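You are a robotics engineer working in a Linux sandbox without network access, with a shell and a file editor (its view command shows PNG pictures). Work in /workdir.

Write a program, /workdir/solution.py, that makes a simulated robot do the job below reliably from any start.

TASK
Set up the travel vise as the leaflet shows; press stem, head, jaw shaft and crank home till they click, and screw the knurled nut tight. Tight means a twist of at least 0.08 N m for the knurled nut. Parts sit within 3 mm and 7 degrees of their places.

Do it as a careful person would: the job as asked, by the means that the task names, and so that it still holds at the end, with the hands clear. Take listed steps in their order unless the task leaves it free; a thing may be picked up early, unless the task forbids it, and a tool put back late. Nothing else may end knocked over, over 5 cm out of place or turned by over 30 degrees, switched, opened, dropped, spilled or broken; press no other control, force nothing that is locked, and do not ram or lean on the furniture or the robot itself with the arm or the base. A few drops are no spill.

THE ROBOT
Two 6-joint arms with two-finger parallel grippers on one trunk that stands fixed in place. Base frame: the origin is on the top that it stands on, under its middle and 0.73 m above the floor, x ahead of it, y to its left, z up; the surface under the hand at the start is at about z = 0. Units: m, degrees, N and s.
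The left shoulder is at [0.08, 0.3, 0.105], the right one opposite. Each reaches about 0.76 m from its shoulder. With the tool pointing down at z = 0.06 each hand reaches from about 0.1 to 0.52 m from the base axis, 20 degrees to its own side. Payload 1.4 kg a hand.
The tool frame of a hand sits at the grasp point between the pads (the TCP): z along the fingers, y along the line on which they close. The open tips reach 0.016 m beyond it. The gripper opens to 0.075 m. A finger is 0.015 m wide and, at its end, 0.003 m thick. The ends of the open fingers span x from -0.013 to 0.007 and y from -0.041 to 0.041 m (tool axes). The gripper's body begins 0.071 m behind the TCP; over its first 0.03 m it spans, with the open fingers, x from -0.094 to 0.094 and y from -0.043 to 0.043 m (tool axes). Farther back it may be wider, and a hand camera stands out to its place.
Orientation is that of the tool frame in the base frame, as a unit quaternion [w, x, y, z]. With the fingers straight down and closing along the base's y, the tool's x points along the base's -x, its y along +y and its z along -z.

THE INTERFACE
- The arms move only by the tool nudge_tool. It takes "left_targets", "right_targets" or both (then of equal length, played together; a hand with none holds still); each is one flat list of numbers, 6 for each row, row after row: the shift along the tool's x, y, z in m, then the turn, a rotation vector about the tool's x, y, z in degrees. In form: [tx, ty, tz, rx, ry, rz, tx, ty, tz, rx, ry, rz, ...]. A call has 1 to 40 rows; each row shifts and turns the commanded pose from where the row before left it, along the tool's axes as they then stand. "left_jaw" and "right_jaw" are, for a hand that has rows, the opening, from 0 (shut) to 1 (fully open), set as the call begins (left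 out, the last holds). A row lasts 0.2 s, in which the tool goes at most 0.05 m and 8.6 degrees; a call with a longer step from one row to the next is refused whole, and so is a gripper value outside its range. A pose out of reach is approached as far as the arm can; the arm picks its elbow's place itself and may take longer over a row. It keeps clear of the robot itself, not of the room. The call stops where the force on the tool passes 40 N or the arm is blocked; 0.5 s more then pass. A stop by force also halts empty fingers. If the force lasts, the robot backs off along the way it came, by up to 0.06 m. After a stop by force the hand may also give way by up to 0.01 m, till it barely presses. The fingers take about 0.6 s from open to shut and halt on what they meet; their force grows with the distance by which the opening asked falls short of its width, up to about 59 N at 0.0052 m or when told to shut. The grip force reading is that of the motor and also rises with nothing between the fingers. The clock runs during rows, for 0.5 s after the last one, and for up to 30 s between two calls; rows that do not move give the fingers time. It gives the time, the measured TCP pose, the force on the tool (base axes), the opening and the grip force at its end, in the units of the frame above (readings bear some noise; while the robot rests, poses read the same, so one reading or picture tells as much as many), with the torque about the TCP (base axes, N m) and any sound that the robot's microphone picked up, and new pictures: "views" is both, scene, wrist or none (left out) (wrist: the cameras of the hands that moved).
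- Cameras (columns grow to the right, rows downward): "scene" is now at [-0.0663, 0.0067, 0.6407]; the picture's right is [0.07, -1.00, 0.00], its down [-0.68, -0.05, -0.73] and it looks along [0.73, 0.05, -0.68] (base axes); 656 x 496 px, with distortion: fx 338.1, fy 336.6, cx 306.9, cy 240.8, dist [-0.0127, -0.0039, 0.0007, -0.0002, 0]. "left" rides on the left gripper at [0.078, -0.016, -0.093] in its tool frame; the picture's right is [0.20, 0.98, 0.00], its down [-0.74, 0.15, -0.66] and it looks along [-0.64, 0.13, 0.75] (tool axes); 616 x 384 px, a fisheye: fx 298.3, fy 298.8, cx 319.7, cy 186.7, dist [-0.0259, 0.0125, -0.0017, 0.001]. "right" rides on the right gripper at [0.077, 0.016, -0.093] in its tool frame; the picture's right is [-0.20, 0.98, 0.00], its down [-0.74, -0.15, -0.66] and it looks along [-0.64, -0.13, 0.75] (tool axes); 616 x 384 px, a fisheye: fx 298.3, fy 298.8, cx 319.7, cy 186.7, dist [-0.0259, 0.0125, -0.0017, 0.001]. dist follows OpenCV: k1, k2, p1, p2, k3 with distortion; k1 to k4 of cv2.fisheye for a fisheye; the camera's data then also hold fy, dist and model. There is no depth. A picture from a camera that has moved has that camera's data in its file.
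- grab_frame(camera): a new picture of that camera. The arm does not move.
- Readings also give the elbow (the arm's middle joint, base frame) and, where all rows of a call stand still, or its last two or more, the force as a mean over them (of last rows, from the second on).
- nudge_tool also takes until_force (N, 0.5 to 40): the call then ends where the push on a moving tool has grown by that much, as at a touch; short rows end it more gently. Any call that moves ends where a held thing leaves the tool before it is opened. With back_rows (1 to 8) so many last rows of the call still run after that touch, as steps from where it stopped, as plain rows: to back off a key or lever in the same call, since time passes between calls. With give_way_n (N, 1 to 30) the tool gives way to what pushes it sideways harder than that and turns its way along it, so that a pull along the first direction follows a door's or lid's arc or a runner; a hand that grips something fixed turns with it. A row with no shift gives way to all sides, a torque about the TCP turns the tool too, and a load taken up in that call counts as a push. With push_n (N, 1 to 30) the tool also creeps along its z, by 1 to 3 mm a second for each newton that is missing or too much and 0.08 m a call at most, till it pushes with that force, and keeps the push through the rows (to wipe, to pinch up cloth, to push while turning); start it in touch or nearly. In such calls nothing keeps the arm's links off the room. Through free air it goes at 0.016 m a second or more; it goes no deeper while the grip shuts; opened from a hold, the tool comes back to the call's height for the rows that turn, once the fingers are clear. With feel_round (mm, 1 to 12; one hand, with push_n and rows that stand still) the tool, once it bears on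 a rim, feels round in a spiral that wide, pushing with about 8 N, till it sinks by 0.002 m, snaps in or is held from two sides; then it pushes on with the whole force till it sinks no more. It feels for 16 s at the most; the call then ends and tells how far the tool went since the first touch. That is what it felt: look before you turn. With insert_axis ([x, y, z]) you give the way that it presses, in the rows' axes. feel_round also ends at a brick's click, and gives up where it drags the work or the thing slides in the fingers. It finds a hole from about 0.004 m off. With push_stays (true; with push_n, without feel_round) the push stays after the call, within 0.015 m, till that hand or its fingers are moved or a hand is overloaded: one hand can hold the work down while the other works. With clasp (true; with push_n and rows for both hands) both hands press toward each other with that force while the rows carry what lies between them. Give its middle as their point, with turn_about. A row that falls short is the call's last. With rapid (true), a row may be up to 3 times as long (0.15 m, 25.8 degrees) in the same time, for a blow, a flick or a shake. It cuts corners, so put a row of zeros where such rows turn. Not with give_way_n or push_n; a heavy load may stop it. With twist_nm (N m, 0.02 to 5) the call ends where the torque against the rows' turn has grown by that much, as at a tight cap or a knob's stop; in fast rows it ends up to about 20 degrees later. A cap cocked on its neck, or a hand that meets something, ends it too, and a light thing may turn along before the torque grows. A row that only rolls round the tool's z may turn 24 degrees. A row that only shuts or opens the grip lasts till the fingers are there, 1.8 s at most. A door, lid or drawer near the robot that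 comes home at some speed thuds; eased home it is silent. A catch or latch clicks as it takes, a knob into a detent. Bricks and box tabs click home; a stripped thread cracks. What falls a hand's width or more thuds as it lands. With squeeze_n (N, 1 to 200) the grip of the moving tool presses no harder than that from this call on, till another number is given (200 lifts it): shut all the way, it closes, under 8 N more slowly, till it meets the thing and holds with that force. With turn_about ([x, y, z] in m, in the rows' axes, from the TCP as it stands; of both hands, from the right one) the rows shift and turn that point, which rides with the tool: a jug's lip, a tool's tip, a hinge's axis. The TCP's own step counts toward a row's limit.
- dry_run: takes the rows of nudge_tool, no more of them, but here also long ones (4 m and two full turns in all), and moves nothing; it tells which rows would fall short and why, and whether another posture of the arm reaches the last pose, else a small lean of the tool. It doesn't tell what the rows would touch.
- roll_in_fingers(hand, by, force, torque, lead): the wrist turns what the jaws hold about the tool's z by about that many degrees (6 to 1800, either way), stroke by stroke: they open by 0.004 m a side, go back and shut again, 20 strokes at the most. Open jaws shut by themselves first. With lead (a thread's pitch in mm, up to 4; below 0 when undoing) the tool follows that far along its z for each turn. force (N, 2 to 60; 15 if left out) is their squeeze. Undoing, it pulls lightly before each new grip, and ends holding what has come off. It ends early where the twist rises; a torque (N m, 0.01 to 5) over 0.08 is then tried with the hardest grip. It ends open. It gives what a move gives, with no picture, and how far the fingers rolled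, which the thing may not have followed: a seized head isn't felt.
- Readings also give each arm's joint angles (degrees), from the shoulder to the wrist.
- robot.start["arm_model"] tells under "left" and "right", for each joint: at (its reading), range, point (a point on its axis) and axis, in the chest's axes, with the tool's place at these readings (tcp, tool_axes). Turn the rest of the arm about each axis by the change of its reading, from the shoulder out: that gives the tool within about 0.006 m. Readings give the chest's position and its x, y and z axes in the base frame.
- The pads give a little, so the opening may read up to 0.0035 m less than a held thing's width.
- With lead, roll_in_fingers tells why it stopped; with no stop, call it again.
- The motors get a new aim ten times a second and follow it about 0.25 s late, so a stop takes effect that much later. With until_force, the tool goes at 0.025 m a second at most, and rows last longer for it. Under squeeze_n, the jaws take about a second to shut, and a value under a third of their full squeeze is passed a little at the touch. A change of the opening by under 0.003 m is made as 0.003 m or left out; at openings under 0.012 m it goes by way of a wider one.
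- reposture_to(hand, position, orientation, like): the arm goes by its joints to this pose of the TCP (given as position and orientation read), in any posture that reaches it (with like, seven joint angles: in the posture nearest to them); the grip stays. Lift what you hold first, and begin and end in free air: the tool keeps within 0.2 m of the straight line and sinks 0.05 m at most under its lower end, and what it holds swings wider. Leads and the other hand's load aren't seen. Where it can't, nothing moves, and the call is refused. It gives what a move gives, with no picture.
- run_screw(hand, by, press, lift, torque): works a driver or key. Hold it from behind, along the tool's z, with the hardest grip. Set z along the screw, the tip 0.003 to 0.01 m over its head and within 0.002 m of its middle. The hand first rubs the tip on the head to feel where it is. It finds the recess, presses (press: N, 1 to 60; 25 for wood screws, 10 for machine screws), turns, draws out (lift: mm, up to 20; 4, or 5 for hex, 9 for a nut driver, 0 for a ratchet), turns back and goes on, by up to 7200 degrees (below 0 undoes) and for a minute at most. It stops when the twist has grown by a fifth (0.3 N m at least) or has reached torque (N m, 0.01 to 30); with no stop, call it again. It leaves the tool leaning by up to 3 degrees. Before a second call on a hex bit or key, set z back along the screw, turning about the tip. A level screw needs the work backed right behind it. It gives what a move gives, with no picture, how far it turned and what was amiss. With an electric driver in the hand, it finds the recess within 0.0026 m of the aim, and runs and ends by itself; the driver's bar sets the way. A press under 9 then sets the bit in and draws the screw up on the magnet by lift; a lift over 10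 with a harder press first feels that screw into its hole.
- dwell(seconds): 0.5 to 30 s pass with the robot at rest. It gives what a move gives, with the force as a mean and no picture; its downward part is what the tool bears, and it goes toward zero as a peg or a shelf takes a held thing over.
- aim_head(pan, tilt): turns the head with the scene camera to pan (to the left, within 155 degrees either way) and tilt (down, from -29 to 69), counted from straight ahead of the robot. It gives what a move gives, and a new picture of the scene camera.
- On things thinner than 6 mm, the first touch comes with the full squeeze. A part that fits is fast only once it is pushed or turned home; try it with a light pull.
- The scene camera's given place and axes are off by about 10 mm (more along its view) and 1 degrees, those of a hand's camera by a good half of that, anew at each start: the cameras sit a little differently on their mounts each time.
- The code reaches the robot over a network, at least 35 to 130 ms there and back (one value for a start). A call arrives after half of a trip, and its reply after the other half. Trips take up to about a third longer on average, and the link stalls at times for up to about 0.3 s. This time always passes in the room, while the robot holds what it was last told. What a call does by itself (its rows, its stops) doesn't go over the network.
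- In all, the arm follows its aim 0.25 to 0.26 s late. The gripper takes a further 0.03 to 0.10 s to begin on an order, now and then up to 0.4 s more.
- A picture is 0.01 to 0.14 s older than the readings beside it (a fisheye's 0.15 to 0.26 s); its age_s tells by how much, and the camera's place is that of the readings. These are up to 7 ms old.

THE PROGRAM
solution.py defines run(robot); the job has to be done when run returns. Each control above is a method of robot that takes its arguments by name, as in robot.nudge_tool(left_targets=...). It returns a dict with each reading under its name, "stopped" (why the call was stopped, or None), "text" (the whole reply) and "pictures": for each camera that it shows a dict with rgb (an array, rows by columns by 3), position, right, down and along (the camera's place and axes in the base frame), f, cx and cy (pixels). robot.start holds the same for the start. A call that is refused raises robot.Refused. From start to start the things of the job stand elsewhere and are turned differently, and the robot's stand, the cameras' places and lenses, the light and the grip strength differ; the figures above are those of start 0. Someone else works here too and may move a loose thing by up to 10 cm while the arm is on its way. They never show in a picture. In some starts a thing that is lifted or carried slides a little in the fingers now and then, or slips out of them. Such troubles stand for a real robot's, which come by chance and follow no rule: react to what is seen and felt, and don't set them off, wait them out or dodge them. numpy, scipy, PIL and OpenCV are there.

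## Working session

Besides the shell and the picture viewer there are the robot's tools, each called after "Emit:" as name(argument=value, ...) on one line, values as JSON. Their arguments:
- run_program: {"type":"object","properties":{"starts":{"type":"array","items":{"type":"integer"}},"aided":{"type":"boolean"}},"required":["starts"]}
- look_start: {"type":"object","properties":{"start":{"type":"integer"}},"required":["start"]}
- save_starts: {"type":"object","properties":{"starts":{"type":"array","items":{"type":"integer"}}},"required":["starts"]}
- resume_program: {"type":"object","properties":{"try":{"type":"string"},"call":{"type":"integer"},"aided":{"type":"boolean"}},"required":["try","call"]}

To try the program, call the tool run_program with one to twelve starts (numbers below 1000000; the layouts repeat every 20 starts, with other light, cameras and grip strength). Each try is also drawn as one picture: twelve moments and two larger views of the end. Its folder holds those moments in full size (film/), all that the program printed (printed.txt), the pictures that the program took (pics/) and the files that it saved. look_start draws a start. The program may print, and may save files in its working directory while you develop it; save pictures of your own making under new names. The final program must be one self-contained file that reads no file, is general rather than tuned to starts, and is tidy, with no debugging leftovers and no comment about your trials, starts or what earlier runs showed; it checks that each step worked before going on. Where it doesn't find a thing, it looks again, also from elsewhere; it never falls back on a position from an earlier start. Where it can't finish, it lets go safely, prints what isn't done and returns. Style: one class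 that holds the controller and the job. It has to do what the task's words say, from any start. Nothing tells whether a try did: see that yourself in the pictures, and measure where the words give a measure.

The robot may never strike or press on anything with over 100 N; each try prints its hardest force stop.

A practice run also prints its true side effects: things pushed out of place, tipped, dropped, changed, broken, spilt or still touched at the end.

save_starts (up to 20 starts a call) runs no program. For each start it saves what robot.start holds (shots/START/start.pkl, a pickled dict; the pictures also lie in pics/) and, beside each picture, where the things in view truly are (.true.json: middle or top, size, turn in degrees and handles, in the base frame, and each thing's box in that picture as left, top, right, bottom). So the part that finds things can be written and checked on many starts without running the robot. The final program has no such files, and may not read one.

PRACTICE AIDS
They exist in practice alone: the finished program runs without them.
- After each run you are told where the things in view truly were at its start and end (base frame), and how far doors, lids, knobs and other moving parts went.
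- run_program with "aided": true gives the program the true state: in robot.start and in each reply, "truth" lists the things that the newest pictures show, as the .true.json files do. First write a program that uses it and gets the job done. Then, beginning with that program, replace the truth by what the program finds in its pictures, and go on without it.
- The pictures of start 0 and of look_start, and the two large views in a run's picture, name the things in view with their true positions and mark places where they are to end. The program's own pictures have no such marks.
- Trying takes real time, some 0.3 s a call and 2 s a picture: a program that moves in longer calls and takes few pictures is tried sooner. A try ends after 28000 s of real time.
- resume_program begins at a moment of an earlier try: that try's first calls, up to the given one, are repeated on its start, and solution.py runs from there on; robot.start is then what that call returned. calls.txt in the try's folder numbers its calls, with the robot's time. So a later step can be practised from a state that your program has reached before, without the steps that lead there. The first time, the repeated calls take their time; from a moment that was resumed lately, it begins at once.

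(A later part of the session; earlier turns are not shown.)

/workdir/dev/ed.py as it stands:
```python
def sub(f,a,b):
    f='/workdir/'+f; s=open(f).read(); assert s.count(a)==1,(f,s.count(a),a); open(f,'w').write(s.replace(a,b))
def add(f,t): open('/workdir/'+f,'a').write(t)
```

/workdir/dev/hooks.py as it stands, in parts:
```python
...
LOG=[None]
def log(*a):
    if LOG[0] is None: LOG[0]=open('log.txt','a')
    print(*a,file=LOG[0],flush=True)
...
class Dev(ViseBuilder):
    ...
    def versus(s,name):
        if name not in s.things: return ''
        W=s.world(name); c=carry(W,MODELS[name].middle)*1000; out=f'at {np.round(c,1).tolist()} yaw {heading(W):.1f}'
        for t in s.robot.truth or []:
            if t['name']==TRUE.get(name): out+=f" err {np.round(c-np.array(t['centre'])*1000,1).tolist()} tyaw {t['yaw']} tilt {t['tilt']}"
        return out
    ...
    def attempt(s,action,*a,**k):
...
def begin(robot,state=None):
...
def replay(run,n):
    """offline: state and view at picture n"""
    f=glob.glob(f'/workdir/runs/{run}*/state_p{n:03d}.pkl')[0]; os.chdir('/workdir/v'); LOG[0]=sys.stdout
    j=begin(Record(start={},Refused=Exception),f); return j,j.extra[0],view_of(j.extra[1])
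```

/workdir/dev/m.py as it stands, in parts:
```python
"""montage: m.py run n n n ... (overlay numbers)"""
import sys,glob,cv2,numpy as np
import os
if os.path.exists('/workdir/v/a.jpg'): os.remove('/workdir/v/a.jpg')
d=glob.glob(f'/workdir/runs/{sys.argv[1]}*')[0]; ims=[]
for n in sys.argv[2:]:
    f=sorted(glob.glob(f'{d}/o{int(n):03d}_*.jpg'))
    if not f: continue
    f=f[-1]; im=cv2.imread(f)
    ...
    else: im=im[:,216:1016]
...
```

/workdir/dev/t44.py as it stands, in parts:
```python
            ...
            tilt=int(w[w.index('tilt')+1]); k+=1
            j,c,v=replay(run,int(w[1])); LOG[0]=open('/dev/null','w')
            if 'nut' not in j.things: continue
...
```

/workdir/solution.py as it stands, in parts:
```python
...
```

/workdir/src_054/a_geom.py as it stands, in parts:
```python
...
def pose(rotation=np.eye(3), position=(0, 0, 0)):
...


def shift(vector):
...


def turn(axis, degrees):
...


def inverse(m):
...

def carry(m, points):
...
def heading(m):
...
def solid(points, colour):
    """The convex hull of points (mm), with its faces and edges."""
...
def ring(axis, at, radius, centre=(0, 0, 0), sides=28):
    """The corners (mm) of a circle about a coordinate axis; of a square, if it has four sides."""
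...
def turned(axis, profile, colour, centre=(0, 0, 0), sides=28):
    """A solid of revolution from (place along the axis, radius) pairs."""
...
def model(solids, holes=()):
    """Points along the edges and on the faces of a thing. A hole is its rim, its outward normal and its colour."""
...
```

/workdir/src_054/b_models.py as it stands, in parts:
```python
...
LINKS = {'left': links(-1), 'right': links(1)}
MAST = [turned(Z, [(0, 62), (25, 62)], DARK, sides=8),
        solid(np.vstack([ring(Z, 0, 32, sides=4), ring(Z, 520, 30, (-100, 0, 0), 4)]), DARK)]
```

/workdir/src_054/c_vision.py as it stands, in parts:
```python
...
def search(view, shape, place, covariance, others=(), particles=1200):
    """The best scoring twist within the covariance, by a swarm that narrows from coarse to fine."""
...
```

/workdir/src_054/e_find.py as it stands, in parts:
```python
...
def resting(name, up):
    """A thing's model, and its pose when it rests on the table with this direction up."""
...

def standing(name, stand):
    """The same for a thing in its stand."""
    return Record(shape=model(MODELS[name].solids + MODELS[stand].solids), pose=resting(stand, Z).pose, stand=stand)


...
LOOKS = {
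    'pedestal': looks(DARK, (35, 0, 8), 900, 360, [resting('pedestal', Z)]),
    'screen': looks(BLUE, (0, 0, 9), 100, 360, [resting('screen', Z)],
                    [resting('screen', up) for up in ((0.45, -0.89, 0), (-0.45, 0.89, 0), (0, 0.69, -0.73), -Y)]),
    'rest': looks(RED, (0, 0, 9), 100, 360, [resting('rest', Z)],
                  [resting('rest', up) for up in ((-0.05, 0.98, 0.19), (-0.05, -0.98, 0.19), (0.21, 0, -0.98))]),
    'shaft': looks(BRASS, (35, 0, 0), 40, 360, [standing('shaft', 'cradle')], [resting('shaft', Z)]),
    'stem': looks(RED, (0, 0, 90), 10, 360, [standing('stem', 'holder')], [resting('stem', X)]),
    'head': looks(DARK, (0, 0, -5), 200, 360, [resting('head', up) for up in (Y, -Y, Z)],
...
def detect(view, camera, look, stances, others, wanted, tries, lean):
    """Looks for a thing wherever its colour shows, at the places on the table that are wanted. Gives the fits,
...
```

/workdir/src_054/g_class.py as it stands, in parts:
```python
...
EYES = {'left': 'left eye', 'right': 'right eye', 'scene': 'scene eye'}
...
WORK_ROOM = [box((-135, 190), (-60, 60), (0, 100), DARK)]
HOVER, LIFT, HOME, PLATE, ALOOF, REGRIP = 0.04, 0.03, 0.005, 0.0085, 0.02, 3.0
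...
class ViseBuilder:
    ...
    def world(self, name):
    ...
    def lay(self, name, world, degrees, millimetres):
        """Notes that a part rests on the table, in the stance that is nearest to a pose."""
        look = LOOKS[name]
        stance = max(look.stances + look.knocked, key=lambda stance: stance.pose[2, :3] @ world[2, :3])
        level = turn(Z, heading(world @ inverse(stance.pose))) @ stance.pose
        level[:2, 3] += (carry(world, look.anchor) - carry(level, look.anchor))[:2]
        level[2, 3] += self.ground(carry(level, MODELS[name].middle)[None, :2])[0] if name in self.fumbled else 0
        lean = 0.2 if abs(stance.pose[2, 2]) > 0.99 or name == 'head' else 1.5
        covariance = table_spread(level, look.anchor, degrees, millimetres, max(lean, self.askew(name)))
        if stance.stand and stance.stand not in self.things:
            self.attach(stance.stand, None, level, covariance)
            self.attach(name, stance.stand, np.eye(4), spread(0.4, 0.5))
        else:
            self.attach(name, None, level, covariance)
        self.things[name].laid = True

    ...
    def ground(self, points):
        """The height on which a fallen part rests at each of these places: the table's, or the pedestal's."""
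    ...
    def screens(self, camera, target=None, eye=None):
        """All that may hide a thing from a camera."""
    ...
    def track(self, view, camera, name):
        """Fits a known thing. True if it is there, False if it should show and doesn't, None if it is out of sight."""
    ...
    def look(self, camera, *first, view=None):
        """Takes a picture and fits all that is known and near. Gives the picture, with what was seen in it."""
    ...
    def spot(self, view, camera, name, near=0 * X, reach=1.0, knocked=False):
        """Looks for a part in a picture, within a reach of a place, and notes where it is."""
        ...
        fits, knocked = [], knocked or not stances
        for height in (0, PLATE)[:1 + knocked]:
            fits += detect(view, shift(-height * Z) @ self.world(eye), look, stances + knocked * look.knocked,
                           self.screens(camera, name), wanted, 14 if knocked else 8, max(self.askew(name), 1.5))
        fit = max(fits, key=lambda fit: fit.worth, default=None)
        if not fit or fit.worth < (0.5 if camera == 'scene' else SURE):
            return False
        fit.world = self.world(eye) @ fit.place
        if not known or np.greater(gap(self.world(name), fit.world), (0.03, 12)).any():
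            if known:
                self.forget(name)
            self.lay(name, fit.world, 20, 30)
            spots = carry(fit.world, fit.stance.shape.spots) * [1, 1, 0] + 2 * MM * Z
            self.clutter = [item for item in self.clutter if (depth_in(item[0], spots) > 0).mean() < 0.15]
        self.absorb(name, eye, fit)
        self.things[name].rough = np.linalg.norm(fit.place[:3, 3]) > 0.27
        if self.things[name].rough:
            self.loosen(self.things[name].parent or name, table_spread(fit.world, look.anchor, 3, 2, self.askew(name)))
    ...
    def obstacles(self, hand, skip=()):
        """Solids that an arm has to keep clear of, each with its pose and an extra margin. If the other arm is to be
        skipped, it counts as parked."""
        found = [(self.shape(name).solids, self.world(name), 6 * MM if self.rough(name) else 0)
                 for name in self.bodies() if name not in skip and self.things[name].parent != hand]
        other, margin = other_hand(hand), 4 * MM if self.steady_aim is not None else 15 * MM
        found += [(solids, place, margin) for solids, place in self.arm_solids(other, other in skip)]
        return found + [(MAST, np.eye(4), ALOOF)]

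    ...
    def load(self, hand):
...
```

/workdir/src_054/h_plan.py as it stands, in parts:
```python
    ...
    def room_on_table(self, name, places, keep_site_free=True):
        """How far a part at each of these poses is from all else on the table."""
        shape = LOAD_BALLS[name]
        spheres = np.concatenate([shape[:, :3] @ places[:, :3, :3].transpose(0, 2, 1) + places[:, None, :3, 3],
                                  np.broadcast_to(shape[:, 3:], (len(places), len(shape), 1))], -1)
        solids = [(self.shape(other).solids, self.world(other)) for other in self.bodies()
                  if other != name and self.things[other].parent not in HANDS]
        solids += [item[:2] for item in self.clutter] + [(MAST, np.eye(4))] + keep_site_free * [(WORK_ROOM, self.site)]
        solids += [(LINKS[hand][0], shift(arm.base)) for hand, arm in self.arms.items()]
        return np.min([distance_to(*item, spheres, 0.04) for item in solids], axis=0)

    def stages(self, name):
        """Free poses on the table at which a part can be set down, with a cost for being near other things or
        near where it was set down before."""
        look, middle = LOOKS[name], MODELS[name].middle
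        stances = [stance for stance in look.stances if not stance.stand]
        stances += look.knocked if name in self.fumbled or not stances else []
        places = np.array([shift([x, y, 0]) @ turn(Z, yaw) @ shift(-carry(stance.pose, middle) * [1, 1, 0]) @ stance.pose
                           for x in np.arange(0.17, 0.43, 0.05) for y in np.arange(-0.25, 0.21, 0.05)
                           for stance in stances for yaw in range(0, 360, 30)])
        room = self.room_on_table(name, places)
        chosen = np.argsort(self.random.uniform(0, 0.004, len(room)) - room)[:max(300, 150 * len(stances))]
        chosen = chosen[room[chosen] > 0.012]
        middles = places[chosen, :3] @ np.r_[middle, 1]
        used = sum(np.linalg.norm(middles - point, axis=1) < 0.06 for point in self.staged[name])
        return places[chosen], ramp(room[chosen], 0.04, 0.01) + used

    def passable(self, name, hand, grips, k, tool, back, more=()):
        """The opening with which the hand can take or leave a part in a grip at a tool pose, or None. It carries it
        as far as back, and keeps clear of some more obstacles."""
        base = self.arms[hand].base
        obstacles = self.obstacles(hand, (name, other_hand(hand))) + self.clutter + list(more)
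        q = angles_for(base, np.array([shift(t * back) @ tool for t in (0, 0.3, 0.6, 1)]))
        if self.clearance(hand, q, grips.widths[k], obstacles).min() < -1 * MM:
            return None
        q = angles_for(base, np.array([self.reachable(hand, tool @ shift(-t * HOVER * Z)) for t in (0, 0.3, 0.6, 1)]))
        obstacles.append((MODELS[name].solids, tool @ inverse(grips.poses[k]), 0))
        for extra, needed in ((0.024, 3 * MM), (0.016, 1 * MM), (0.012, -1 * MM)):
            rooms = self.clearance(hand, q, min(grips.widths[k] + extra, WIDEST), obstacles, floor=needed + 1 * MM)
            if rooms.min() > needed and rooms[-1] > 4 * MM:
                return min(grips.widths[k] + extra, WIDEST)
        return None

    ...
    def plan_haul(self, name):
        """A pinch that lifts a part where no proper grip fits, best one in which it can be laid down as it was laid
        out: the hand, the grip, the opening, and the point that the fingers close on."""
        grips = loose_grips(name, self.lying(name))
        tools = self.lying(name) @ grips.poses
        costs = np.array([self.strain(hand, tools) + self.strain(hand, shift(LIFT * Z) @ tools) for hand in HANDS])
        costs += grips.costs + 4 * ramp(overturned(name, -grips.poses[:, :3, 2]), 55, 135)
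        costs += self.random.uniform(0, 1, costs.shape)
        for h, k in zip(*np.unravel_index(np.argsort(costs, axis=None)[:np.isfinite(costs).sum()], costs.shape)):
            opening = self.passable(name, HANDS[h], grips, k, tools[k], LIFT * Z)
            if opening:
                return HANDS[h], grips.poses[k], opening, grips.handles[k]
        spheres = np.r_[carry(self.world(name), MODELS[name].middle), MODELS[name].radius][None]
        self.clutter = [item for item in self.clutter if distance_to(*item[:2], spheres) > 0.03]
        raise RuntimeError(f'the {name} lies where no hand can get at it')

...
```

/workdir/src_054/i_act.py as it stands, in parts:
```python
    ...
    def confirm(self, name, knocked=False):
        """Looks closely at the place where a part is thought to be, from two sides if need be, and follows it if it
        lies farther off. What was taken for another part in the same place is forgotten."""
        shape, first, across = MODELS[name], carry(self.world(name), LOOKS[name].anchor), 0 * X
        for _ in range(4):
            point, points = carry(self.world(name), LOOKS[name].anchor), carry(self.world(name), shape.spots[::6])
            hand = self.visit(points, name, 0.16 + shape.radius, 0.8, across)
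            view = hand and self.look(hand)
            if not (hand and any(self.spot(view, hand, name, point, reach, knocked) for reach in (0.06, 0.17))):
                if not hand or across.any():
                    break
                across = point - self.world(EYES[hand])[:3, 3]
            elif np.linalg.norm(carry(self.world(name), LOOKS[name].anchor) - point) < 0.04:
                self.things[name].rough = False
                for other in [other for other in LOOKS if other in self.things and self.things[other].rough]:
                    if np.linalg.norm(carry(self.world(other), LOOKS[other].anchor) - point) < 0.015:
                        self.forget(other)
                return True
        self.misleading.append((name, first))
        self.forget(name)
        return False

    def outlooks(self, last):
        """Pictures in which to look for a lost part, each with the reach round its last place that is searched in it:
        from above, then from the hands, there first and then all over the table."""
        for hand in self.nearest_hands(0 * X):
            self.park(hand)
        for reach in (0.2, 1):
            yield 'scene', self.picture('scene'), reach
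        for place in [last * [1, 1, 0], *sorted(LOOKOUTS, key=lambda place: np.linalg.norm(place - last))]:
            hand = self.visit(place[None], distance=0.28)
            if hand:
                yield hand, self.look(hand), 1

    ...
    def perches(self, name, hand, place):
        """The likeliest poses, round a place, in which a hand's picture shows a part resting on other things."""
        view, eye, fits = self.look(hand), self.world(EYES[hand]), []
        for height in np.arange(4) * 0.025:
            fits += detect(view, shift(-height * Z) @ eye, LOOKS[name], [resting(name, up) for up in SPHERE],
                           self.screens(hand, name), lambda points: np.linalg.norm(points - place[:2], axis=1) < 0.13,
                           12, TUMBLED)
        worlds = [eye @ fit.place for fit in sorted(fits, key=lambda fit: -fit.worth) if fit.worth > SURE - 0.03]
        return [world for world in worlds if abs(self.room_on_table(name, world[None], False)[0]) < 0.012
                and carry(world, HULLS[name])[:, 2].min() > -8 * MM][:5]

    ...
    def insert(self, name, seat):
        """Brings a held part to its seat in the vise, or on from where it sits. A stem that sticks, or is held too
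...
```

```bash
cd /workdir && python - <<'E'
import sys; sys.path.insert(0,'dev')
from ed import *
sub('src/b_models.py','''MAST = [turned(Z, [(0, 62), (25, 62)], DARK, sides=8),
        solid(np.vstack([ring(Z, 0, 32, sides=4), ring(Z, 520, 30, (-100, 0, 0), 4)]), DARK)]
''','''MAST = [turned(Z, [(0, 54), (42, 54)], DARK, sides=12),
        solid(np.vstack([ring(Z, 60, 36, sides=8), ring(Z, 520, 30, (-100, 0, 0), 4)]), DARK)]
MOUNTS = [box((23, 97), (y - 101, y + 101), (0, 35), DARK) for y in (300, -300)]
''')
sub('src/g_class.py',"return found + [(MAST, np.eye(4), ALOOF)]","return found + [(MAST[:1], np.eye(4), 4 * MM), (MAST[1:] + MOUNTS, np.eye(4), ALOOF)]")
sub('src/h_plan.py','''        solids += [item[:2] for item in self.clutter] + [(MAST, np.eye(4))] + keep_site_free * [(WORK_ROOM, self.site)]
''','''        solids += [item[:2] for item in self.clutter] + keep_site_free * [(WORK_ROOM, self.site)]
        solids += [(MAST + MOUNTS, np.eye(4))]
''')
sub('src/h_plan.py','''        solids += [(LINKS[hand][0], shift(arm.base)) for hand, arm in self.arms.items()]
''','')
sub('src/h_plan.py','''    def passable(self, name, hand, grips, k, tool, back, more=()):
        """The opening with which the hand can take or leave a part in a grip at a tool pose, or None. It carries it
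        as far as back, and keeps clear of some more obstacles."""''','''    def passable(self, name, hand, grips, k, tool, back, more=(), graze=1 * MM):
        """The opening with which the hand can take or leave a part in a grip at a tool pose, or None. It carries it
        as far as back, and keeps clear of some more obstacles; the balls round it may graze things."""''')
sub('src/h_plan.py',"obstacles).min() < -1 * MM:","obstacles).min() < -graze:")
sub('src/h_plan.py',"(0.012, -1 * MM)):","(0.012, -graze)):")
sub('src/h_plan.py','''        for h, k in zip(*np.unravel_index(np.argsort(costs, axis=None)[:np.isfinite(costs).sum()], costs.shape)):
            opening = self.passable(name, HANDS[h], grips, k, tools[k], LIFT * Z)
''','''        order = np.unravel_index(np.argsort(costs, axis=None)[:np.isfinite(costs).sum()], costs.shape)
        for graze, (h, k) in itertools.product((1 * MM, 4.5 * MM), zip(*order)):
            opening = self.passable(name, HANDS[h], grips, k, tools[k], LIFT * Z, graze=graze)
''')
sub('src/i_act.py','''        view, eye, fits = self.look(hand), self.world(EYES[hand]), []
        for height in np.arange(4) * 0.025:
            fits += detect(view, shift(-height * Z) @ eye, LOOKS[name], [resting(name, up) for up in SPHERE],
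                           self.screens(hand, name), lambda points: np.linalg.norm(points - place[:2], axis=1) < 0.13,
                           12, TUMBLED)
''','''        view, eye, fits = self.look(hand), self.world(EYES[hand]), []
        stances = [resting(name, up) for up in (SPHERE if LOOKS[name].knocked else [Z, *SPHERE[-6:]])]
        for height in np.arange(4) * 0.025:
            fits += detect(view, shift(-height * Z) @ eye, LOOKS[name], stances, self.screens(hand, name),
                           lambda points: np.linalg.norm(points - place[:2], axis=1) < 0.13, 12, TUMBLED)
''')
sub('src/i_act.py','''                self.things[name].rough = False
                for other in [other''','''                self.things[name].rough = False
                if self.things[name].parent == 'cradle':
                    self.fit_cradle(view, hand)
                for other in [other''')
sub('src/i_act.py','''    def outlooks(self, last):''','''    def fit_cradle(self, view, hand):
        """Finds the cradle under the shaft, which may have slid along it."""
        apart = np.zeros(len(self.covariance))
        apart[[self.slots['cradle'].start + 3, self.slots['shaft'].start + 3]] = 0.012, -0.012
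        self.covariance += np.outer(apart, apart)
        self.track(view, hand, 'cradle')

    def outlooks(self, last):''')
E
cat > dev/t49.py <<'E'
from hooks import *
for f in sorted(glob.glob('/workdir/runs/054_start*/log.txt')):
    run=f.split('/')[-2]
    for n in re.findall(r'spot (\d+) (?:left|right) shaft True',open(f).read())[:3]:
        try: j,c,v=replay(run,int(n))
        except IndexError: continue
        LOG[0]=open('/dev/null','w'); j.look(c,view=v)
        if 'shaft' not in j.things or not j.spot(v,c,'shaft',carry(j.world('shaft'),LOOKS['shaft'].anchor),.06) or j.things['shaft'].parent!='cradle': continue
        j.things['shaft'].rough=False; a=j.world('shaft'); j.fits={}; j.fit_cradle(v,c)
        print(run,n,j.fits,np.round(j.things['shaft'].local[:3,3]*1000,1),np.round(np.array(gap(a,j.world('shaft')))*[1000,1],1))
E
cd dev; python t49.py; python -c "
from hooks import *
print(np.round(SPHERE[-6:],2))"
```

```text
054_start48 830 {'cradle': 'crad 67'} [ 0.3  0.1 -0. ] [0.  0.1]
054_start50 654 {'cradle': 'crad 67'} [ 0.3 -0.1 -0.3] [0.  0.1]
054_start50 673 {'cradle': 'crad 66'} [ 0.3 -0.2 -0.1] [0.1 0.2]
054_start51 544 {'cradle': 'crad 68'} [0.1 0.  0.1] [0.1 0.3]
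054_start53 484 {'cradle': 'crad 74'} [-0.2 -0.1 -0.3] [0.  0.1]
054_start54 749 {'cradle': 'crad 65 d0.6,0.1'} [ 0.4 -0.3  0. ] [0.1 0.1]
054_start55 570 {'cradle': 'crad 67'} [0.4 0.1 0.1] [0.1 0.1]
054_start57 734 {'cradle': 'crad 68 d0.7,0.2'} [ 0.7  0.1 -0. ] [0.  0.2]
054_start58 593 {'cradle': 'crad 58 d0.9,0.3'} [ 0.3 -0.6 -0.3] [0.3 0.3]
054_start59 734 {'cradle': 'crad 73 d0.5,0.1'} [ 0.4 -0.2  0.1] [0.1 0.1]
[[ 0.69 -0.06  0.72]
 [-0.43  0.47  0.77]
 [ 0.   -0.57  0.82]
 [ 0.33  0.36  0.88]
 [-0.38 -0.03  0.92]
 [ 0.18 -0.14  0.98]]
```

```bash
cd /workdir && grep -n "spot .* shaft" runs/054_start52/log.txt | head -8 | cut -c1-200; sed -i 's/054_start\*/054_start52/; s/except IndexError: continue/except IndexError: print(n,"no"); continue/; s/!=.cradle.: continue/!="cradle": print(n,"nospot"); continue/; s/\[:3\]:/[:8]:/' dev/t49.py; cd dev; python t49.py
```

```text
5: spot 2 scene shaft True shaf 57 at [313.6, -225.9, 24.0] yaw -91.5 err [8.6, 4.1, 0.0] tyaw 90.0 tilt 90 3.7s
287: spot 925 right shaft False None at [305.2, -228.9, 24.0] yaw -91.6 err [0.2, 22.1, 2.0] tyaw -90.0 tilt 90 0.4s
288: spot 925 right shaft False None at [305.2, -228.9, 24.0] yaw -91.6 err [0.2, 22.1, 2.0] tyaw -90.0 tilt 90 0.3s
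290: spot 927 right shaft False None at [305.2, -228.9, 24.0] yaw -91.6 err [0.2, 22.1, 2.0] tyaw -90.0 tilt 90 0.3s
291: spot 927 right shaft False None at [305.2, -228.9, 24.0] yaw -91.6 err [0.2, 22.1, 2.0] tyaw -90.0 tilt 90 0.2s
292: spot 930 scene shaft False None  1.2s
293: spot 931 scene shaft False None  1.7s
295: spot 933 left shaft False None  1.5s
945 nospot
983 nospot
996 nospot
1012 nospot
1031 nospot
1044 nospot
1056 nospot
1074 nospot
```

```bash
cd /workdir && sed -n 296,330p runs/054_start52/log.txt | cut -c1-220; python dev/m.py 054_start52 925 927 983 996
```

```text
 look 935 l scre 74 d1.0,0.1; rest 64; cran 86  
 spot 935 left shaft False None  1.7s
 look 937 l slee 83 d1.5,0.2  
 spot 937 left shaft False None  2.0s
 look 939 l   
 spot 939 left shaft False None  1.4s
 look 941 r scre 87 d2.8,0.3  
 spot 941 right shaft False None  1.8s
 look 943 l   
 spot 943 left shaft False None  1.7s
 look 945 r pede 87; scre 80 d0.8,0.2; rest 82; head 73 d0.9,0.6; slee 80  
 spot 945 right shaft True shaf 60 at [304.9, -249.8, 24.0] yaw -89.9 err [-0.1, 1.2, 2.0] tyaw -90.0 tilt 90 2.1s
 look 947 r   
 spot 947 right shaft False None at [304.9, -249.8, 24.0] yaw -89.9 err [-0.1, 1.2, 2.0] tyaw -90.0 tilt 90 0.7s
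 spot 947 right shaft False None at [304.9, -249.8, 24.0] yaw -89.9 err [-0.1, 1.2, 2.0] tyaw -90.0 tilt 90 0.4s
 look 949 r head 61 d0.8,0.1  
 spot 949 right shaft False None at [304.8, -249.8, 24.0] yaw -89.9 err [-0.2, 1.2, 2.0] tyaw -90.0 tilt 90 0.8s
 spot 949 right shaft False None at [304.8, -249.8, 24.0] yaw -89.9 err [-0.2, 1.2, 2.0] tyaw -90.0 tilt 90 0.3s
 look 951 l   
 spot 951 left shaft False None  3.4s
 look 953 r   
 spot 953 right shaft False None  1.1s
 look 955 l   
 spot 955 left shaft False None  1.2s
 look 959 r pede 83 d3.3,0.5  
 spot 959 right shaft False None  0.7s
 look 962 l scre 76 d1.6,0.3; rest 63 d0.8,0.3; head 74 d0.6,1.0  
 spot 962 left shaft False None  1.3s
 look 964 l   
 spot 964 left shaft False None  1.1s
 look 966 r   
 spot 966 right shaft False None  0.3s
 look 970 r   
 spot 970 right shaft False None  0.9s
 look 973 l   
```

View /workdir/v/a.jpg

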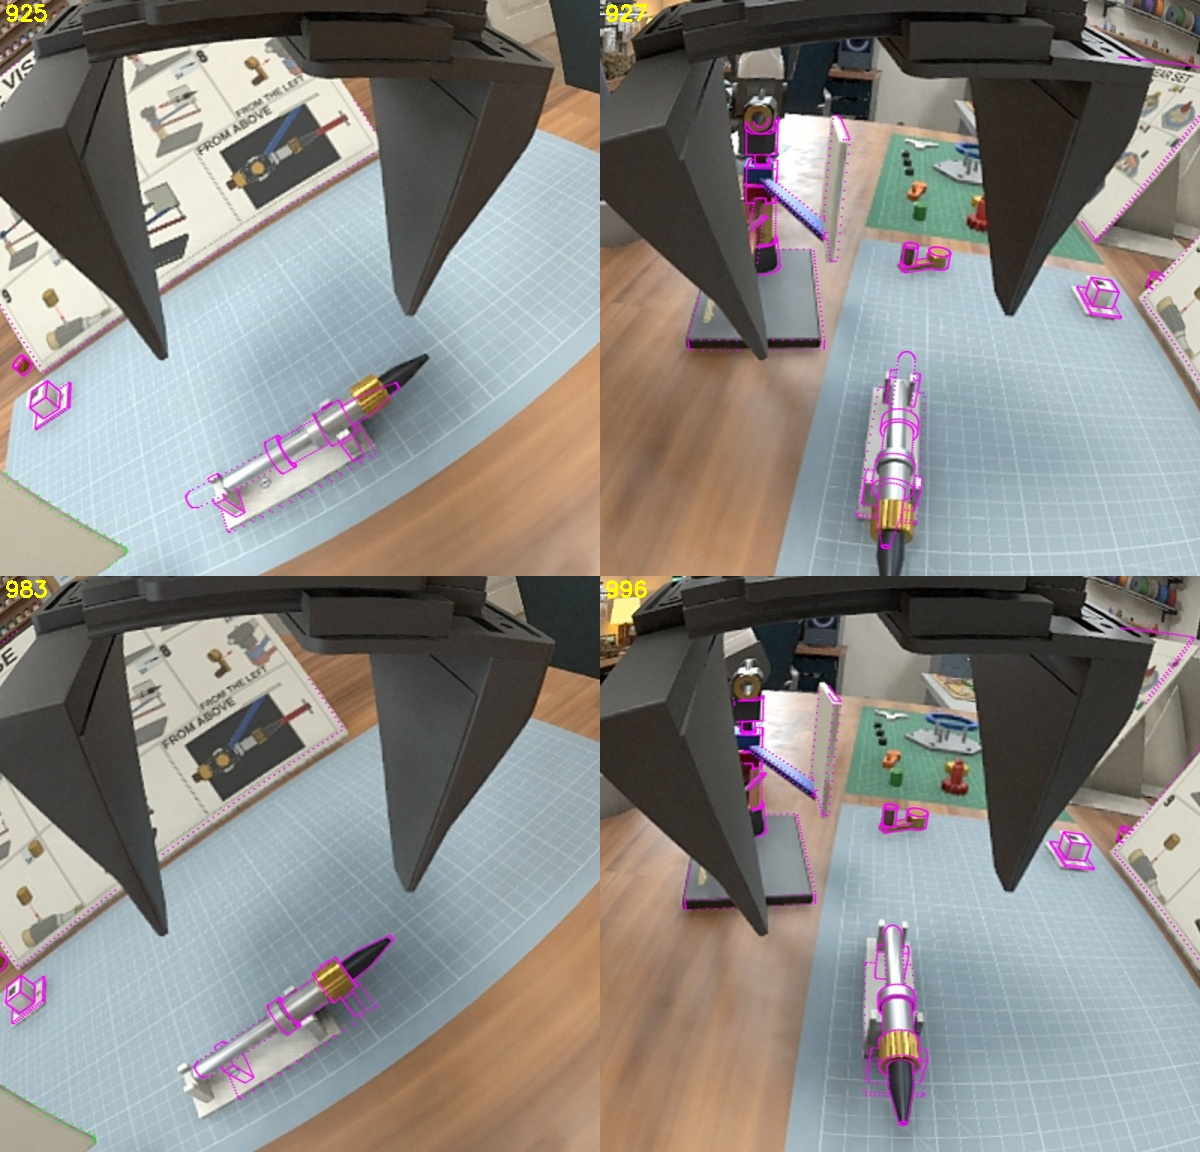

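```bash
cd /workdir && grep -h -A14 "forced drop shaft" runs/05[34]_start*/log.txt | grep "shaft" | cut -c1-170 | head -40
```

```text
TROUBLE forced drop shaft [ 217. -149.  168.]
 spot 853 scene shaft True shaf 64 d7.6,0.2 at [202.0, -221.8, 23.5] yaw 146.7 err [-6.0, 7.2, 14.5] tyaw 55.0 tilt 90 0.3s
 spot 855 right shaft True shaf 74 d14.0,0.9 at [206.6, -227.6, 11.7] yaw 146.2 err [-1.4, 1.4, 2.7] tyaw 55.0 tilt 90 0.6s
PLAN shaft NONE
 spot 883 right shaft True shaf 64 d14.6,1.4 at [417.3, -202.9, 11.2] yaw 89.1 err [-0.7, 5.1, 2.2] tyaw -2.0 tilt 90 0.7s
TROUBLE forced drop shaft [ 205. -142.  150.]
 spot 570 scene shaft False None  0.6s
 spot 571 scene shaft False None  3.6s
 spot 573 right shaft True shaf 58 d10.9,2.5 at [273.2, -127.9, 15.3] yaw 98.6 err [-7.8, 0.1, 6.3] tyaw 3.0 tilt 90 2.6s
 spot 575 right shaft True shaf 64 d7.9,4.1 at [276.3, -126.5, 8.2] yaw 94.7 err [-4.7, 1.5, -0.8] tyaw 3.0 tilt 90 0.3s
 perches 577 shaft [[276.0, -130.0, 14.0], [276.0, -131.0, 15.0], [276.0, -127.0, 9.0], [276.0, -127.0, 9.0], [275.0, -132.0, 16.0]] 56s
TROUBLE forced drop shaft [ 208. -148.  166.]
 spot 509 scene shaft False None  1.2s
 spot 510 scene shaft False None  5.9s
 spot 512 right shaft True shaf 64 d13.6,4.6 at [211.2, -147.3, 26.9] yaw -85.9 err [-7.8, -5.3, 8.9] tyaw -174.0 tilt 98 4.2s
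 spot 514 right shaft True shaf 59 d17.3,3.0 at [215.9, -148.7, 10.7] yaw -85.5 err [-3.1, -6.7, -7.3] tyaw -174.0 tilt 98 0.3s
 perches 516 shaft [[218.0, -148.0, 14.0], [217.0, -148.0, 14.0], [216.0, -148.0, 13.0], [217.0, -148.0, 14.0], [218.0, -150.0, 16.0]] 25s
TROUBLE forced drop shaft [ 258. -129.  188.]
 spot 590 scene shaft False None  1.1s
 spot 591 scene shaft True shaf 59 d15.3,2.2 at [471.8, -100.5, 23.7] yaw -67.1 err [-31.2, -1.5, 14.7] tyaw -164.0 tilt 90 2.5s
 spot 593 right shaft False None at [471.8, -100.6, 23.7] yaw -67.1 err [-31.2, -1.6, 14.7] tyaw -164.0 tilt 90 0.8s
 spot 593 right shaft False None at [471.8, -100.6, 23.7] yaw -67.1 err [-31.2, -1.6, 14.7] tyaw -164.0 tilt 90 0.4s
 spot 595 right shaft True shaf 63 d25.9,8.6 at [492.5, -101.0, 9.1] yaw -75.3 err [-10.5, -2.0, 0.1] tyaw -164.0 tilt 90 0.9s
PLAN shaft right grip 29 seat 0 cost 0.5 open 38 q [19.0, 47.0, 63.0, 68.0, 62.0, -86.0] -> [47.0, -18.0, 115.0, 66.0, 68.0, -51.0] [192.0, -88.0, 137.0] [ 0.04 -0.    1.
TROUBLE forced drop shaft [ 254. -118.  173.]
 spot 754 scene shaft True shaf 57 d9.2,0.6 at [289.8, -103.3, 23.6] yaw -55.4 err [-7.2, 2.7, 14.6] tyaw 33.0 tilt 90 0.3s
 spot 756 right shaft True shaf 75 d17.3,2.6 at [296.4, -109.6, 9.4] yaw -57.9 err [-0.6, -3.6, 0.4] tyaw 33.0 tilt 90 0.2s
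PLAN shaft right grip 76 seat 0 cost 1.8 open 42 q [11.0, 23.0, 113.0, 55.0, 62.0, 66.0] -> [19.0, -22.0, 129.0, 69.0, 59.0, 97.0] [191.0, -83.0, 135.0] [-0.02 -0.    1. 
== checkpoint shaftheld call 771 t 1007.0 offs [[-0.0, 0.6, -0.7, -0.1, 0.3, -2.0], [-0.3, 0.6, -0.7, 0.7, 1.5, -0.5]]
```

```bash
cd /workdir && python - <<'E'
import sys; sys.path.insert(0,'dev')
from ed import *
sub('src/e_find.py','''def standing(name, stand):
    """The same for a thing in its stand."""
    return Record(shape=model(MODELS[name].solids + MODELS[stand].solids), pose=resting(stand, Z).pose, stand=stand)
''','''def standing(name, stand, slid=False):
    """The same for a thing in its stand. If it has slid there, the stand is left out of the model."""
    shape = MODELS[name] if slid else model(MODELS[name].solids + MODELS[stand].solids)
    return Record(shape=shape, pose=resting(stand, Z).pose, stand=stand)
''')
sub('src/e_find.py','''[standing('shaft', 'cradle')], [resting('shaft', Z)]),''','''[standing('shaft', 'cradle')],
                   [resting('shaft', Z), standing('shaft', 'cradle', slid=True)]),''')
sub('src/g_class.py','''        stance = max(look.stances + look.knocked, key=lambda stance: stance.pose[2, :3] @ world[2, :3])
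        level = turn(Z, heading(world @ inverse(stance.pose))) @ stance.pose
        level[:2, 3] += (carry(world, look.anchor) - carry(level, look.anchor))[:2]
        level[2, 3] += self.ground(carry(level, MODELS[name].middle)[None, :2])[0] if name in self.fumbled else 0
''','''        ground = self.ground(carry(world, MODELS[name].middle)[None, :2])[0] if name in self.fumbled else 0
        stance = min(look.stances + look.knocked,
                     key=lambda stance: np.linalg.norm(stance.pose[2] - world[2] + [0, 0, 0, ground]))
        level = shift(ground * Z) @ turn(Z, heading(world @ inverse(stance.pose))) @ stance.pose
        level[:2, 3] += (carry(world, look.anchor) - carry(level, look.anchor))[:2]
''')
sub('src/g_class.py','''        if not known or np.greater(gap(self.world(name), fit.world), (0.03, 12)).any():
''','''        if not known or np.greater(gap(self.world(name), shift(2 * Z * (fit.world - self.world(name))[2, 3]) @ fit.world), (0.03, 12)).any():
''')
sub('src/g_class.py','''        if not known or np.greater(gap(self.world(name), shift(2 * Z * (fit.world - self.world(name))[2, 3]) @ fit.world), (0.03, 12)).any():
''','''        if (not known or np.greater(gap(self.world(name), fit.world), (0.03, 12)).any()
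                or knocked and abs(self.world(name)[2, 3] - fit.world[2, 3]) > 0.01):
''')
sub('src/h_plan.py','''        stances = [stance for stance in look.stances if not stance.stand]
        stances += look.knocked if name in self.fumbled or not stances else []
''','''        stances = look.stances + look.knocked * (name in self.fumbled or bool(look.stances[0].stand))
        stances = [stance for stance in stances if not stance.stand]
''')
E
cat > dev/t49.py <<'E'
from hooks import *
for run,ns in (('054_start52',(925,927,983,996)),('054_start48',(853,855,883)),('054_start50',(654,673))):
  for n in ns:
        j,c,v=replay(run,int(n))
        LOG[0]=open('/dev/null','w'); j.look(c,view=v); j.fumbled.add('shaft')
        near=carry(j.world('shaft'),LOOKS['shaft'].anchor) if 'shaft' in j.things else np.array([.25,-.2,0])
        r=j.spot(v,c,'shaft',near,.15,True); print(run,n,c,r,j.fits,j.versus('shaft'),r and j.things['shaft'].parent)
        if r and j.things['shaft'].parent:
            j.things['shaft'].rough=False; a=j.world('shaft'); j.fits={}; j.fit_cradle(v,c)
            print('   ',j.fits,np.round(j.things['shaft'].local[:3,3]*1000,1),np.round(np.array(gap(a,j.world('shaft')))*[1000,1],1))
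E
cd dev; python t49.py
```

```text
054_start52 925 right True {'shaft': 'shaf 63 d21.3,1.8'} at [306.5, -249.2, 23.5] yaw -89.8 cradle
    {'cradle': 'crad 60 d21.2,1.1'} [21.9 -1.5 -1.4] [1.  1.2]
054_start52 927 right True {'shaft': 'shaf 78 d21.4,2.4'} at [306.2, -247.8, 21.7] yaw -89.1 cradle
    {'cradle': 'crad 72 d21.4,0.2'} [22.2  0.2 -1.5] [0.3 0.2]
054_start52 983 right True {'shaft': 'shaf 68 d4.0,4.8'} at [303.5, -249.9, 23.7] yaw -88.8 cradle
    {'cradle': 'crad 67 d21.1,5.2'} [20.8 -0.4 -0.3] [0.7 5.2]
054_start52 996 right True {'shaft': 'shaf 76 d0.6,0.4'} at [305.3, -250.5, 20.5] yaw -88.8 cradle
    {'cradle': 'crad 68 d23.1,1.4'} [23.1 -0.2 -0.2] [0.1 1.4]
054_start48 853 scene True {'shaft': 'shaf 64'} at [208.7, -228.1, 9.1] yaw 147.0 None
054_start48 855 right True {'shaft': 'shaf 74'} at [209.0, -228.5, 8.5] yaw 146.0 None
054_start48 883 right True {'shaft': 'shaf 64 d1.2,0.4'} at [417.4, -202.7, 7.8] yaw 90.4 None
054_start50 654 right True {'shaft': 'shaf 69 d4.7,2.2'} at [314.6, -20.9, 23.4] yaw -88.9 cradle
    {'cradle': 'crad 66'} [ 0.1 -0.3 -0.4] [0.1 0.2]
054_start50 673 right False {} at [314.6, -21.2, 23.5] yaw -88.8 False
```

```bash
cd /workdir && cat > dev/mkm.py <<'E'
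"""mkm.py NSTEPS RUN:TAG ... : dev driver that resumes several tries (picked by the start number) for N steps"""
import sys,glob,pickle
sys.path.insert(0,'/workdir/dev')
from hooks import *
n,*items=sys.argv[1:]; table={}
for it in items:
    run,tag=it.split(':'); f=glob.glob(f'/workdir/runs/{run}/state_{tag}.pkl')[0]; table[run.split('start')[1]]=f; print('runs/'+run,pickle.load(open(f,'rb'))[0])
open('/workdir/solution.py','w').write(f'''import sys,os; sys.path.insert(0,'/workdir/dev')
from hooks import *
def run(robot):
    j=begin(robot,{table}[re.search(r'start(\\d+)',os.getcwd())[1]]); j.drops={{}}
    for name in [n for n in ('pedestal',*FITS) if n not in j.done][:{n}]:
        if not (j.attempt(j.mount,name,tries=5) if name in FITS else j.attempt(j.set_pedestal,tries=5)): break
        j.done.append(name)
''')
E
python dev/mkm.py 1 054_start49:t78 054_start56:t376 054_start51:t988 054_start52:t976
```

```text
runs/054_start49 78
runs/054_start56 376
runs/054_start51 988
runs/054_start52 976
```

Emit:
resume_program(try="runs/054_start49", call=78, aided=true)

```text
start 49: the program ran to its end; ended at 244 s after 52 calls; force stops 0; side effects: none; picture: runs/057_start49/film.png
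truly, at the start (base frame, m): vise pedestal middle [0.301, 0.178, 0.016], turned 144.0 degrees; brass sleeve middle [0.411, 0.047, 0.018], turned -69.0 degrees; bobbin rest middle [0.202, -0.222, 0.023], turned 30.0 degrees; sight screen middle [0.512, -0.342, 0.033], turned 72.0 degrees; square stem middle [0.485, 0.17, 0.06], turned -90.0 degrees; vise head middle [0.506, 0.241, 0.011], turned -67.0 degrees; jaw shaft middle [0.305, -0.03, 0.024], turned 90.0 degrees; rotary crank middle [0.472, 0.101, 0.008], turned -120.0 degrees; knurled nut middle [0.391, -0.116, 0.007], turned 144.0 degrees; sun gear middle [0.39, 0.315, 0.021], turned -80.0 degrees; crank knob middle [0.318, 0.312, 0.01], turned -90.0 degrees; planet gear middle [0.475, 0.325, 0.006], turned -67.0 degrees; planet gear middle [0.405, 0.39, 0.006], turned -44.0 degrees; crank arm middle [0.314, 0.397, 0.009], turned -102.0 degrees; planet gear middle [0.485, 0.405, 0.006], turned -90.0 degrees; pin cap middle [0.303, 0.49, 0.006], turned -90.0 degrees
truly, at the end (base frame, m): vise pedestal middle [0.205, -0.091, 0.016], turned -75.0 degrees; brass sleeve middle [0.411, 0.047, 0.018], turned -69.0 degrees; bobbin rest middle [0.424, -0.052, 0.023], turned -30.0 degrees; sight screen middle [0.512, -0.342, 0.033], turned 72.0 degrees; square stem middle [0.485, 0.17, 0.06], turned -90.0 degrees; vise head middle [0.506, 0.241, 0.011], turned -67.0 degrees; jaw shaft middle [0.305, -0.025, 0.024], turned -180.0 degrees; rotary crank middle [0.472, 0.101, 0.008], turned -120.0 degrees; knurled nut middle [0.391, -0.116, 0.007], turned 144.0 degrees; crank knob middle [0.318, 0.312, 0.01], turned -90.0 degrees; travel vise leaflet middle [0.625, -0.03, 0.133], turned -93.0 degrees; sun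 gear middle [0.39, 0.315, 0.021], turned -80.0 degrees
```

Emit:
resume_program(try="runs/054_start56", call=376, aided=true)

```text
start 56: the program ran to its end; ended at 845 s after 203 calls; force stops 2, the hardest at 44 N; side effects: none; picture: runs/058_start56/film.png
truly, at the start (base frame, m): vise pedestal middle [0.377, 0.035, 0.016], turned 9.0 degrees; brass sleeve middle [0.39, 0.148, 0.018], turned -37.0 degrees; bobbin rest middle [0.239, -0.158, 0.023], turned -28.0 degrees; sight screen middle [0.455, -0.286, 0.033], turned -3.0 degrees; square stem middle [0.435, 0.22, 0.06], turned -90.0 degrees; vise head middle [0.307, 0.179, 0.011], turned -124.0 degrees; jaw shaft middle [0.255, 0.02, 0.024], turned 90.0 degrees; rotary crank middle [0.181, 0.038, 0.008], turned 157.0 degrees; knurled nut middle [0.417, -0.156, 0.007], turned -146.0 degrees; sun gear middle [0.34, 0.365, 0.021], turned -80.0 degrees; planet gear middle [0.425, 0.375, 0.006], turned -67.0 degrees; crank knob middle [0.268, 0.362, 0.01], turned -90.0 degrees; planet gear middle [0.355, 0.44, 0.006], turned -44.0 degrees; planet gear middle [0.435, 0.455, 0.006], turned -90.0 degrees; crank arm middle [0.264, 0.447, 0.009], turned -102.0 degrees; pin cap middle [0.253, 0.54, 0.006], turned -90.0 degrees
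truly, at the end (base frame, m): vise pedestal middle [0.187, -0.095, 0.016], turned -77.0 degrees; brass sleeve middle [0.18, -0.061, 0.05], turned -167.0 degrees; bobbin rest middle [0.161, 0.142, 0.023], turned -3.0 degrees; sight screen middle [0.455, -0.286, 0.033], turned -3.0 degrees; square stem middle [0.18, -0.061, 0.066], turned -168.0 degrees; vise head middle [0.307, 0.179, 0.011], turned -124.0 degrees; jaw shaft middle [0.255, 0.02, 0.024], turned 90.0 degrees; rotary crank middle [0.159, 0.193, 0.012], turned 153.0 degrees; knurled nut middle [0.417, -0.156, 0.007], turned -146.0 degrees; crank knob middle [0.268, 0.362, 0.01], turned -90.0 degrees; crank arm middle [0.264, 0.447, 0.009], turned -102.0 degrees; sun gear middle [0.34, 0.365, 0.021], turned -80.0 degrees; planet gear middle [0.355, 0.44, 0.006], turned -44.0 degrees; pin cap middle [0.253, 0.54, 0.006], turned -90.0 degrees; planet gear middle [0.425, 0.375, 0.006], turned -67.0 degrees; planet gear middle [0.435, 0.455, 0.006], turned -90.0 degrees
trouble: a pose was out of reach
trouble: a pose was out of reach
trouble: stopped in row 6 (right hand): the held thing left the tool; the commanded pose is now the measured one
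```

```bash
cd /workdir && grep -v "^ look" runs/058_start56/log.txt | cut -c1-260 | head -60; grep -v "^ look" runs/057_start49/log.txt | cut -c1-200 | head -30
```

```text
PLAN sleeve NONE
 route right None 3.1s
 jaw 391 right 0 -> 21.2 35.5
   # 392 nudge_tool None right hand out of reach, approached as far as the arm can: row 6 (row 6: the arm would meet the robot's body; short by 0.006 m and 0.0 degrees)
TROUBLE 392 a pose was out of reach drive < glide < haul < fetch < mount
== checkpoint t392 call 392 t 596.0 offs [[-0.7, -0.1, 0.2, -1.5, 0.1, 0.5], [-2.0, 1.0, 0.2, 1.1, -0.2, 1.2]]
   # 393 nudge_tool None right hand out of reach, approached as far as the arm can: row 1 (row 1: the arm would meet the robot's body; short by 0.003 m and 1.0 degrees)
TROUBLE in recover 393 a pose was out of reach drive < glide < recover
   # 395 nudge_tool stopped in row 6 (right hand): the held thing left the tool; the commanded pose is now the measured one stopped in row 6 (right hand): the held thing left the tool; the commanded pose is now the measured one
TROUBLE in recover 395 stopped in row 6 (right hand): the held thing left the tool; the commanded pose is now the measured one drive < follow < follow < set_down < recover
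 spot 400 scene sleeve True slee 82 at [79.5, -18.4, 11.0] yaw -65.1 err [2.5, 3.6, -0.0] tyaw -156.0 tilt 90 0.4s
 spot 402 right sleeve True slee 76 at [78.6, -18.6, 11.2] yaw -135.3 err [1.6, 3.4, 0.2] tyaw -156.0 tilt 90 0.3s
PLAN sleeve NONE
 jaw 416 left 0 -> 35.7 34.6
 spot 435 left sleeve True slee 86 d1.6,0.8 at [371.9, 101.4, 10.7] yaw -83.0 err [3.9, -2.6, -0.3] tyaw -120.0 tilt 90 0.2s
PLAN sleeve left grip 457 seat None cost 10.5 open 46 q [-33.0, 16.0, 111.0, 33.0, 89.0, -2.0] -> [-40.0, 36.0, 81.0, 43.0, 86.0, -10.0] [436.0, -9.0, 11.0] [ 1. -0.  0.] 1.3s
 settle 443 449 [0.1, -0.3, -0.1, -2.0, -0.3, 1.2]
 jaw 450 left 0 -> 20.9 57.9
 spot 474 right sleeve True slee 82 d6.0,0.6 at [419.0, -4.0, 9.6] yaw -23.8 err [2.0, -8.0, -1.4] tyaw -123.0 tilt 90 0.3s
PLAN sleeve left grip 455 seat None cost 7.2 open 38 q [-42.0, 23.0, 109.0, 9.0, 82.0, -10.0] -> [-34.0, 36.0, 96.0, 45.0, 130.0, -95.0] [322.0, -47.0, 2.0] [ 0.17 -0.    0.98] 1.2s
 jaw 485 left 0 -> 20.9 57.9
 spot 508 right sleeve True slee 86 d2.3,1.4 at [321.6, -47.2, 17.3] yaw 59.1 err [0.6, -4.2, -0.7] tyaw -118.0 tilt 180 0.4s
PLAN sleeve right grip 592 seat 3 cost 0.0 open 46 q [42.0, 17.0, 106.0, 43.0, 75.0, -46.0] -> [64.0, -8.0, 126.0, 44.0, 97.0, 22.0] [180.0, -61.0, 32.0] [-0.01  0.01  1.  ] 0.1s
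 jaw 518 right 0 -> 20.9 58.0
== checkpoint sleeveheld call 520 t 780.9 offs [[-0.7, -0.4, 0.5, -1.7, 0.2, 0.7], [-1.9, 0.8, 0.2, 1.3, -0.1, 1.2]]
  544 feed 88.8 88.3 84.6/1N at 84.6 side [-0.0, -0.2] rot [-0.3, 0.1, -0.0]
  573 feed 79.5 73.6 67.9 .. 37.3/5N 27.3/5N 20.7/4N 13.8/4N 7.6/3N 3.8/3N 0.6/2N 0.1/2N 0.1/3N at 0.1 side [0.2, 0.4] rot [0.1, -0.2, 0.0]
  579 left True at -0.4 side [-0.4, 0.0] rot [-0.4, -0.5, 0.1]
STEP sleeve True at [180.1, -60.9, 49.9] yaw -78.7 err [0.1, 0.1, -0.1] tyaw -167.0 tilt 180
== checkpoint sleeve call 579 t 845.1 offs [[-0.6, -0.3, 0.4, -1.6, 0.3, 0.7], [-1.9, 0.8, 0.1, 1.3, -0.1, 1.3]]
 spot 81 scene pedestal True pede 87 d2.8,9.2 at [287.8, 30.4, 18.4] yaw 0.0 err [4.8, -1.6, -18.6] tyaw 1.0 tilt 17 0.5s
 spot 83 left pedestal False None at [287.8, 30.4, 18.4] yaw 0.0 err [4.8, -1.6, -18.6] tyaw 1.0 tilt 17 0.5s
 spot 83 left pedestal False None at [287.8, 30.4, 18.4] yaw 0.0 err [4.8, -1.6, -18.6] tyaw 1.0 tilt 17 0.5s
 spot 85 left pedestal False None at [287.8, 30.4, 18.4] yaw 0.0 err [4.8, -1.6, -18.6] tyaw 1.0 tilt 17 0.5s
 spot 85 left pedestal False None at [287.8, 30.4, 18.4] yaw 0.0 err [4.8, -1.6, -18.6] tyaw 1.0 tilt 17 0.5s
 spot 86 scene pedestal True pede 51 d6.3,2.4 at [64.7, 261.0, 19.3] yaw 90.0 err [-218.3, 229.0, -17.7] tyaw 1.0 tilt 17 1.3s
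 spot 89 right pedestal False None at [64.7, 261.0, 19.3] yaw 90.0 err [-218.3, 229.0, -17.7] tyaw 1.0 tilt 17 0.3s
 spot 89 right pedestal False None at [64.7, 261.0, 19.3] yaw 90.0 err [-218.3, 229.0, -17.7] tyaw 1.0 tilt 17 0.2s
 spot 92 right pedestal False None at [64.7, 261.0, 19.3] yaw 90.0 err [-218.3, 229.0, -17.7] tyaw 1.0 tilt 17 0.0s
 spot 92 right pedestal False None at [64.7, 261.0, 19.3] yaw 90.0 err [-218.3, 229.0, -17.7] tyaw 1.0 tilt 17 0.0s
 spot 95 left pedestal False None  0.4s
 spot 97 left pedestal False None  0.5s
 perches 99 pedestal [] 1s
 perches 101 pedestal [[273.0, 29.0, 40.0], [273.0, 29.0, 40.0], [273.0, 29.0, 40.0], [273.0, 29.0, 40.0], [273.0, 29.0, 41.0]] 6s
PERCH 105 pedestal True at [276.2, 28.5, 39.4] yaw 1.2 err [-6.8, -3.5, 2.4] tyaw 1.0 tilt 17 [ 0.24 -0.19  0.95]
PLAN pedestal left grip 11 seat 0 cost 0.0 open 46 q [-66.0, 17.0, 106.0, 51.0, 78.0, 24.0] -> [-82.0, 28.0, 94.0, 59.0, 80.0, 84.0] [185.0, -60.0, 0.0] [ 0. -0.  1.] 0.0s
 jaw 114 left 0 -> 30.8 55.4
 spot 130 right pedestal True pede 84 d6.6,1.4 at [195.8, -91.4, 17.1] yaw -74.2 err [-9.2, -0.4, 1.1] tyaw -75.0 tilt 0 0.5s
STEP set_pedestal True at [195.8, -91.4, 17.1] yaw -74.2 err [-9.2, -0.4, 1.1] tyaw -75.0 tilt 0
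== checkpoint set_pedestal call 130 t 244.1 offs [[-0.3, 0.3, -0.1, 2.2, -0.3, 1.0], [0.5, -0.1, -0.1, 0.9, 0.6, -5.1]]
```

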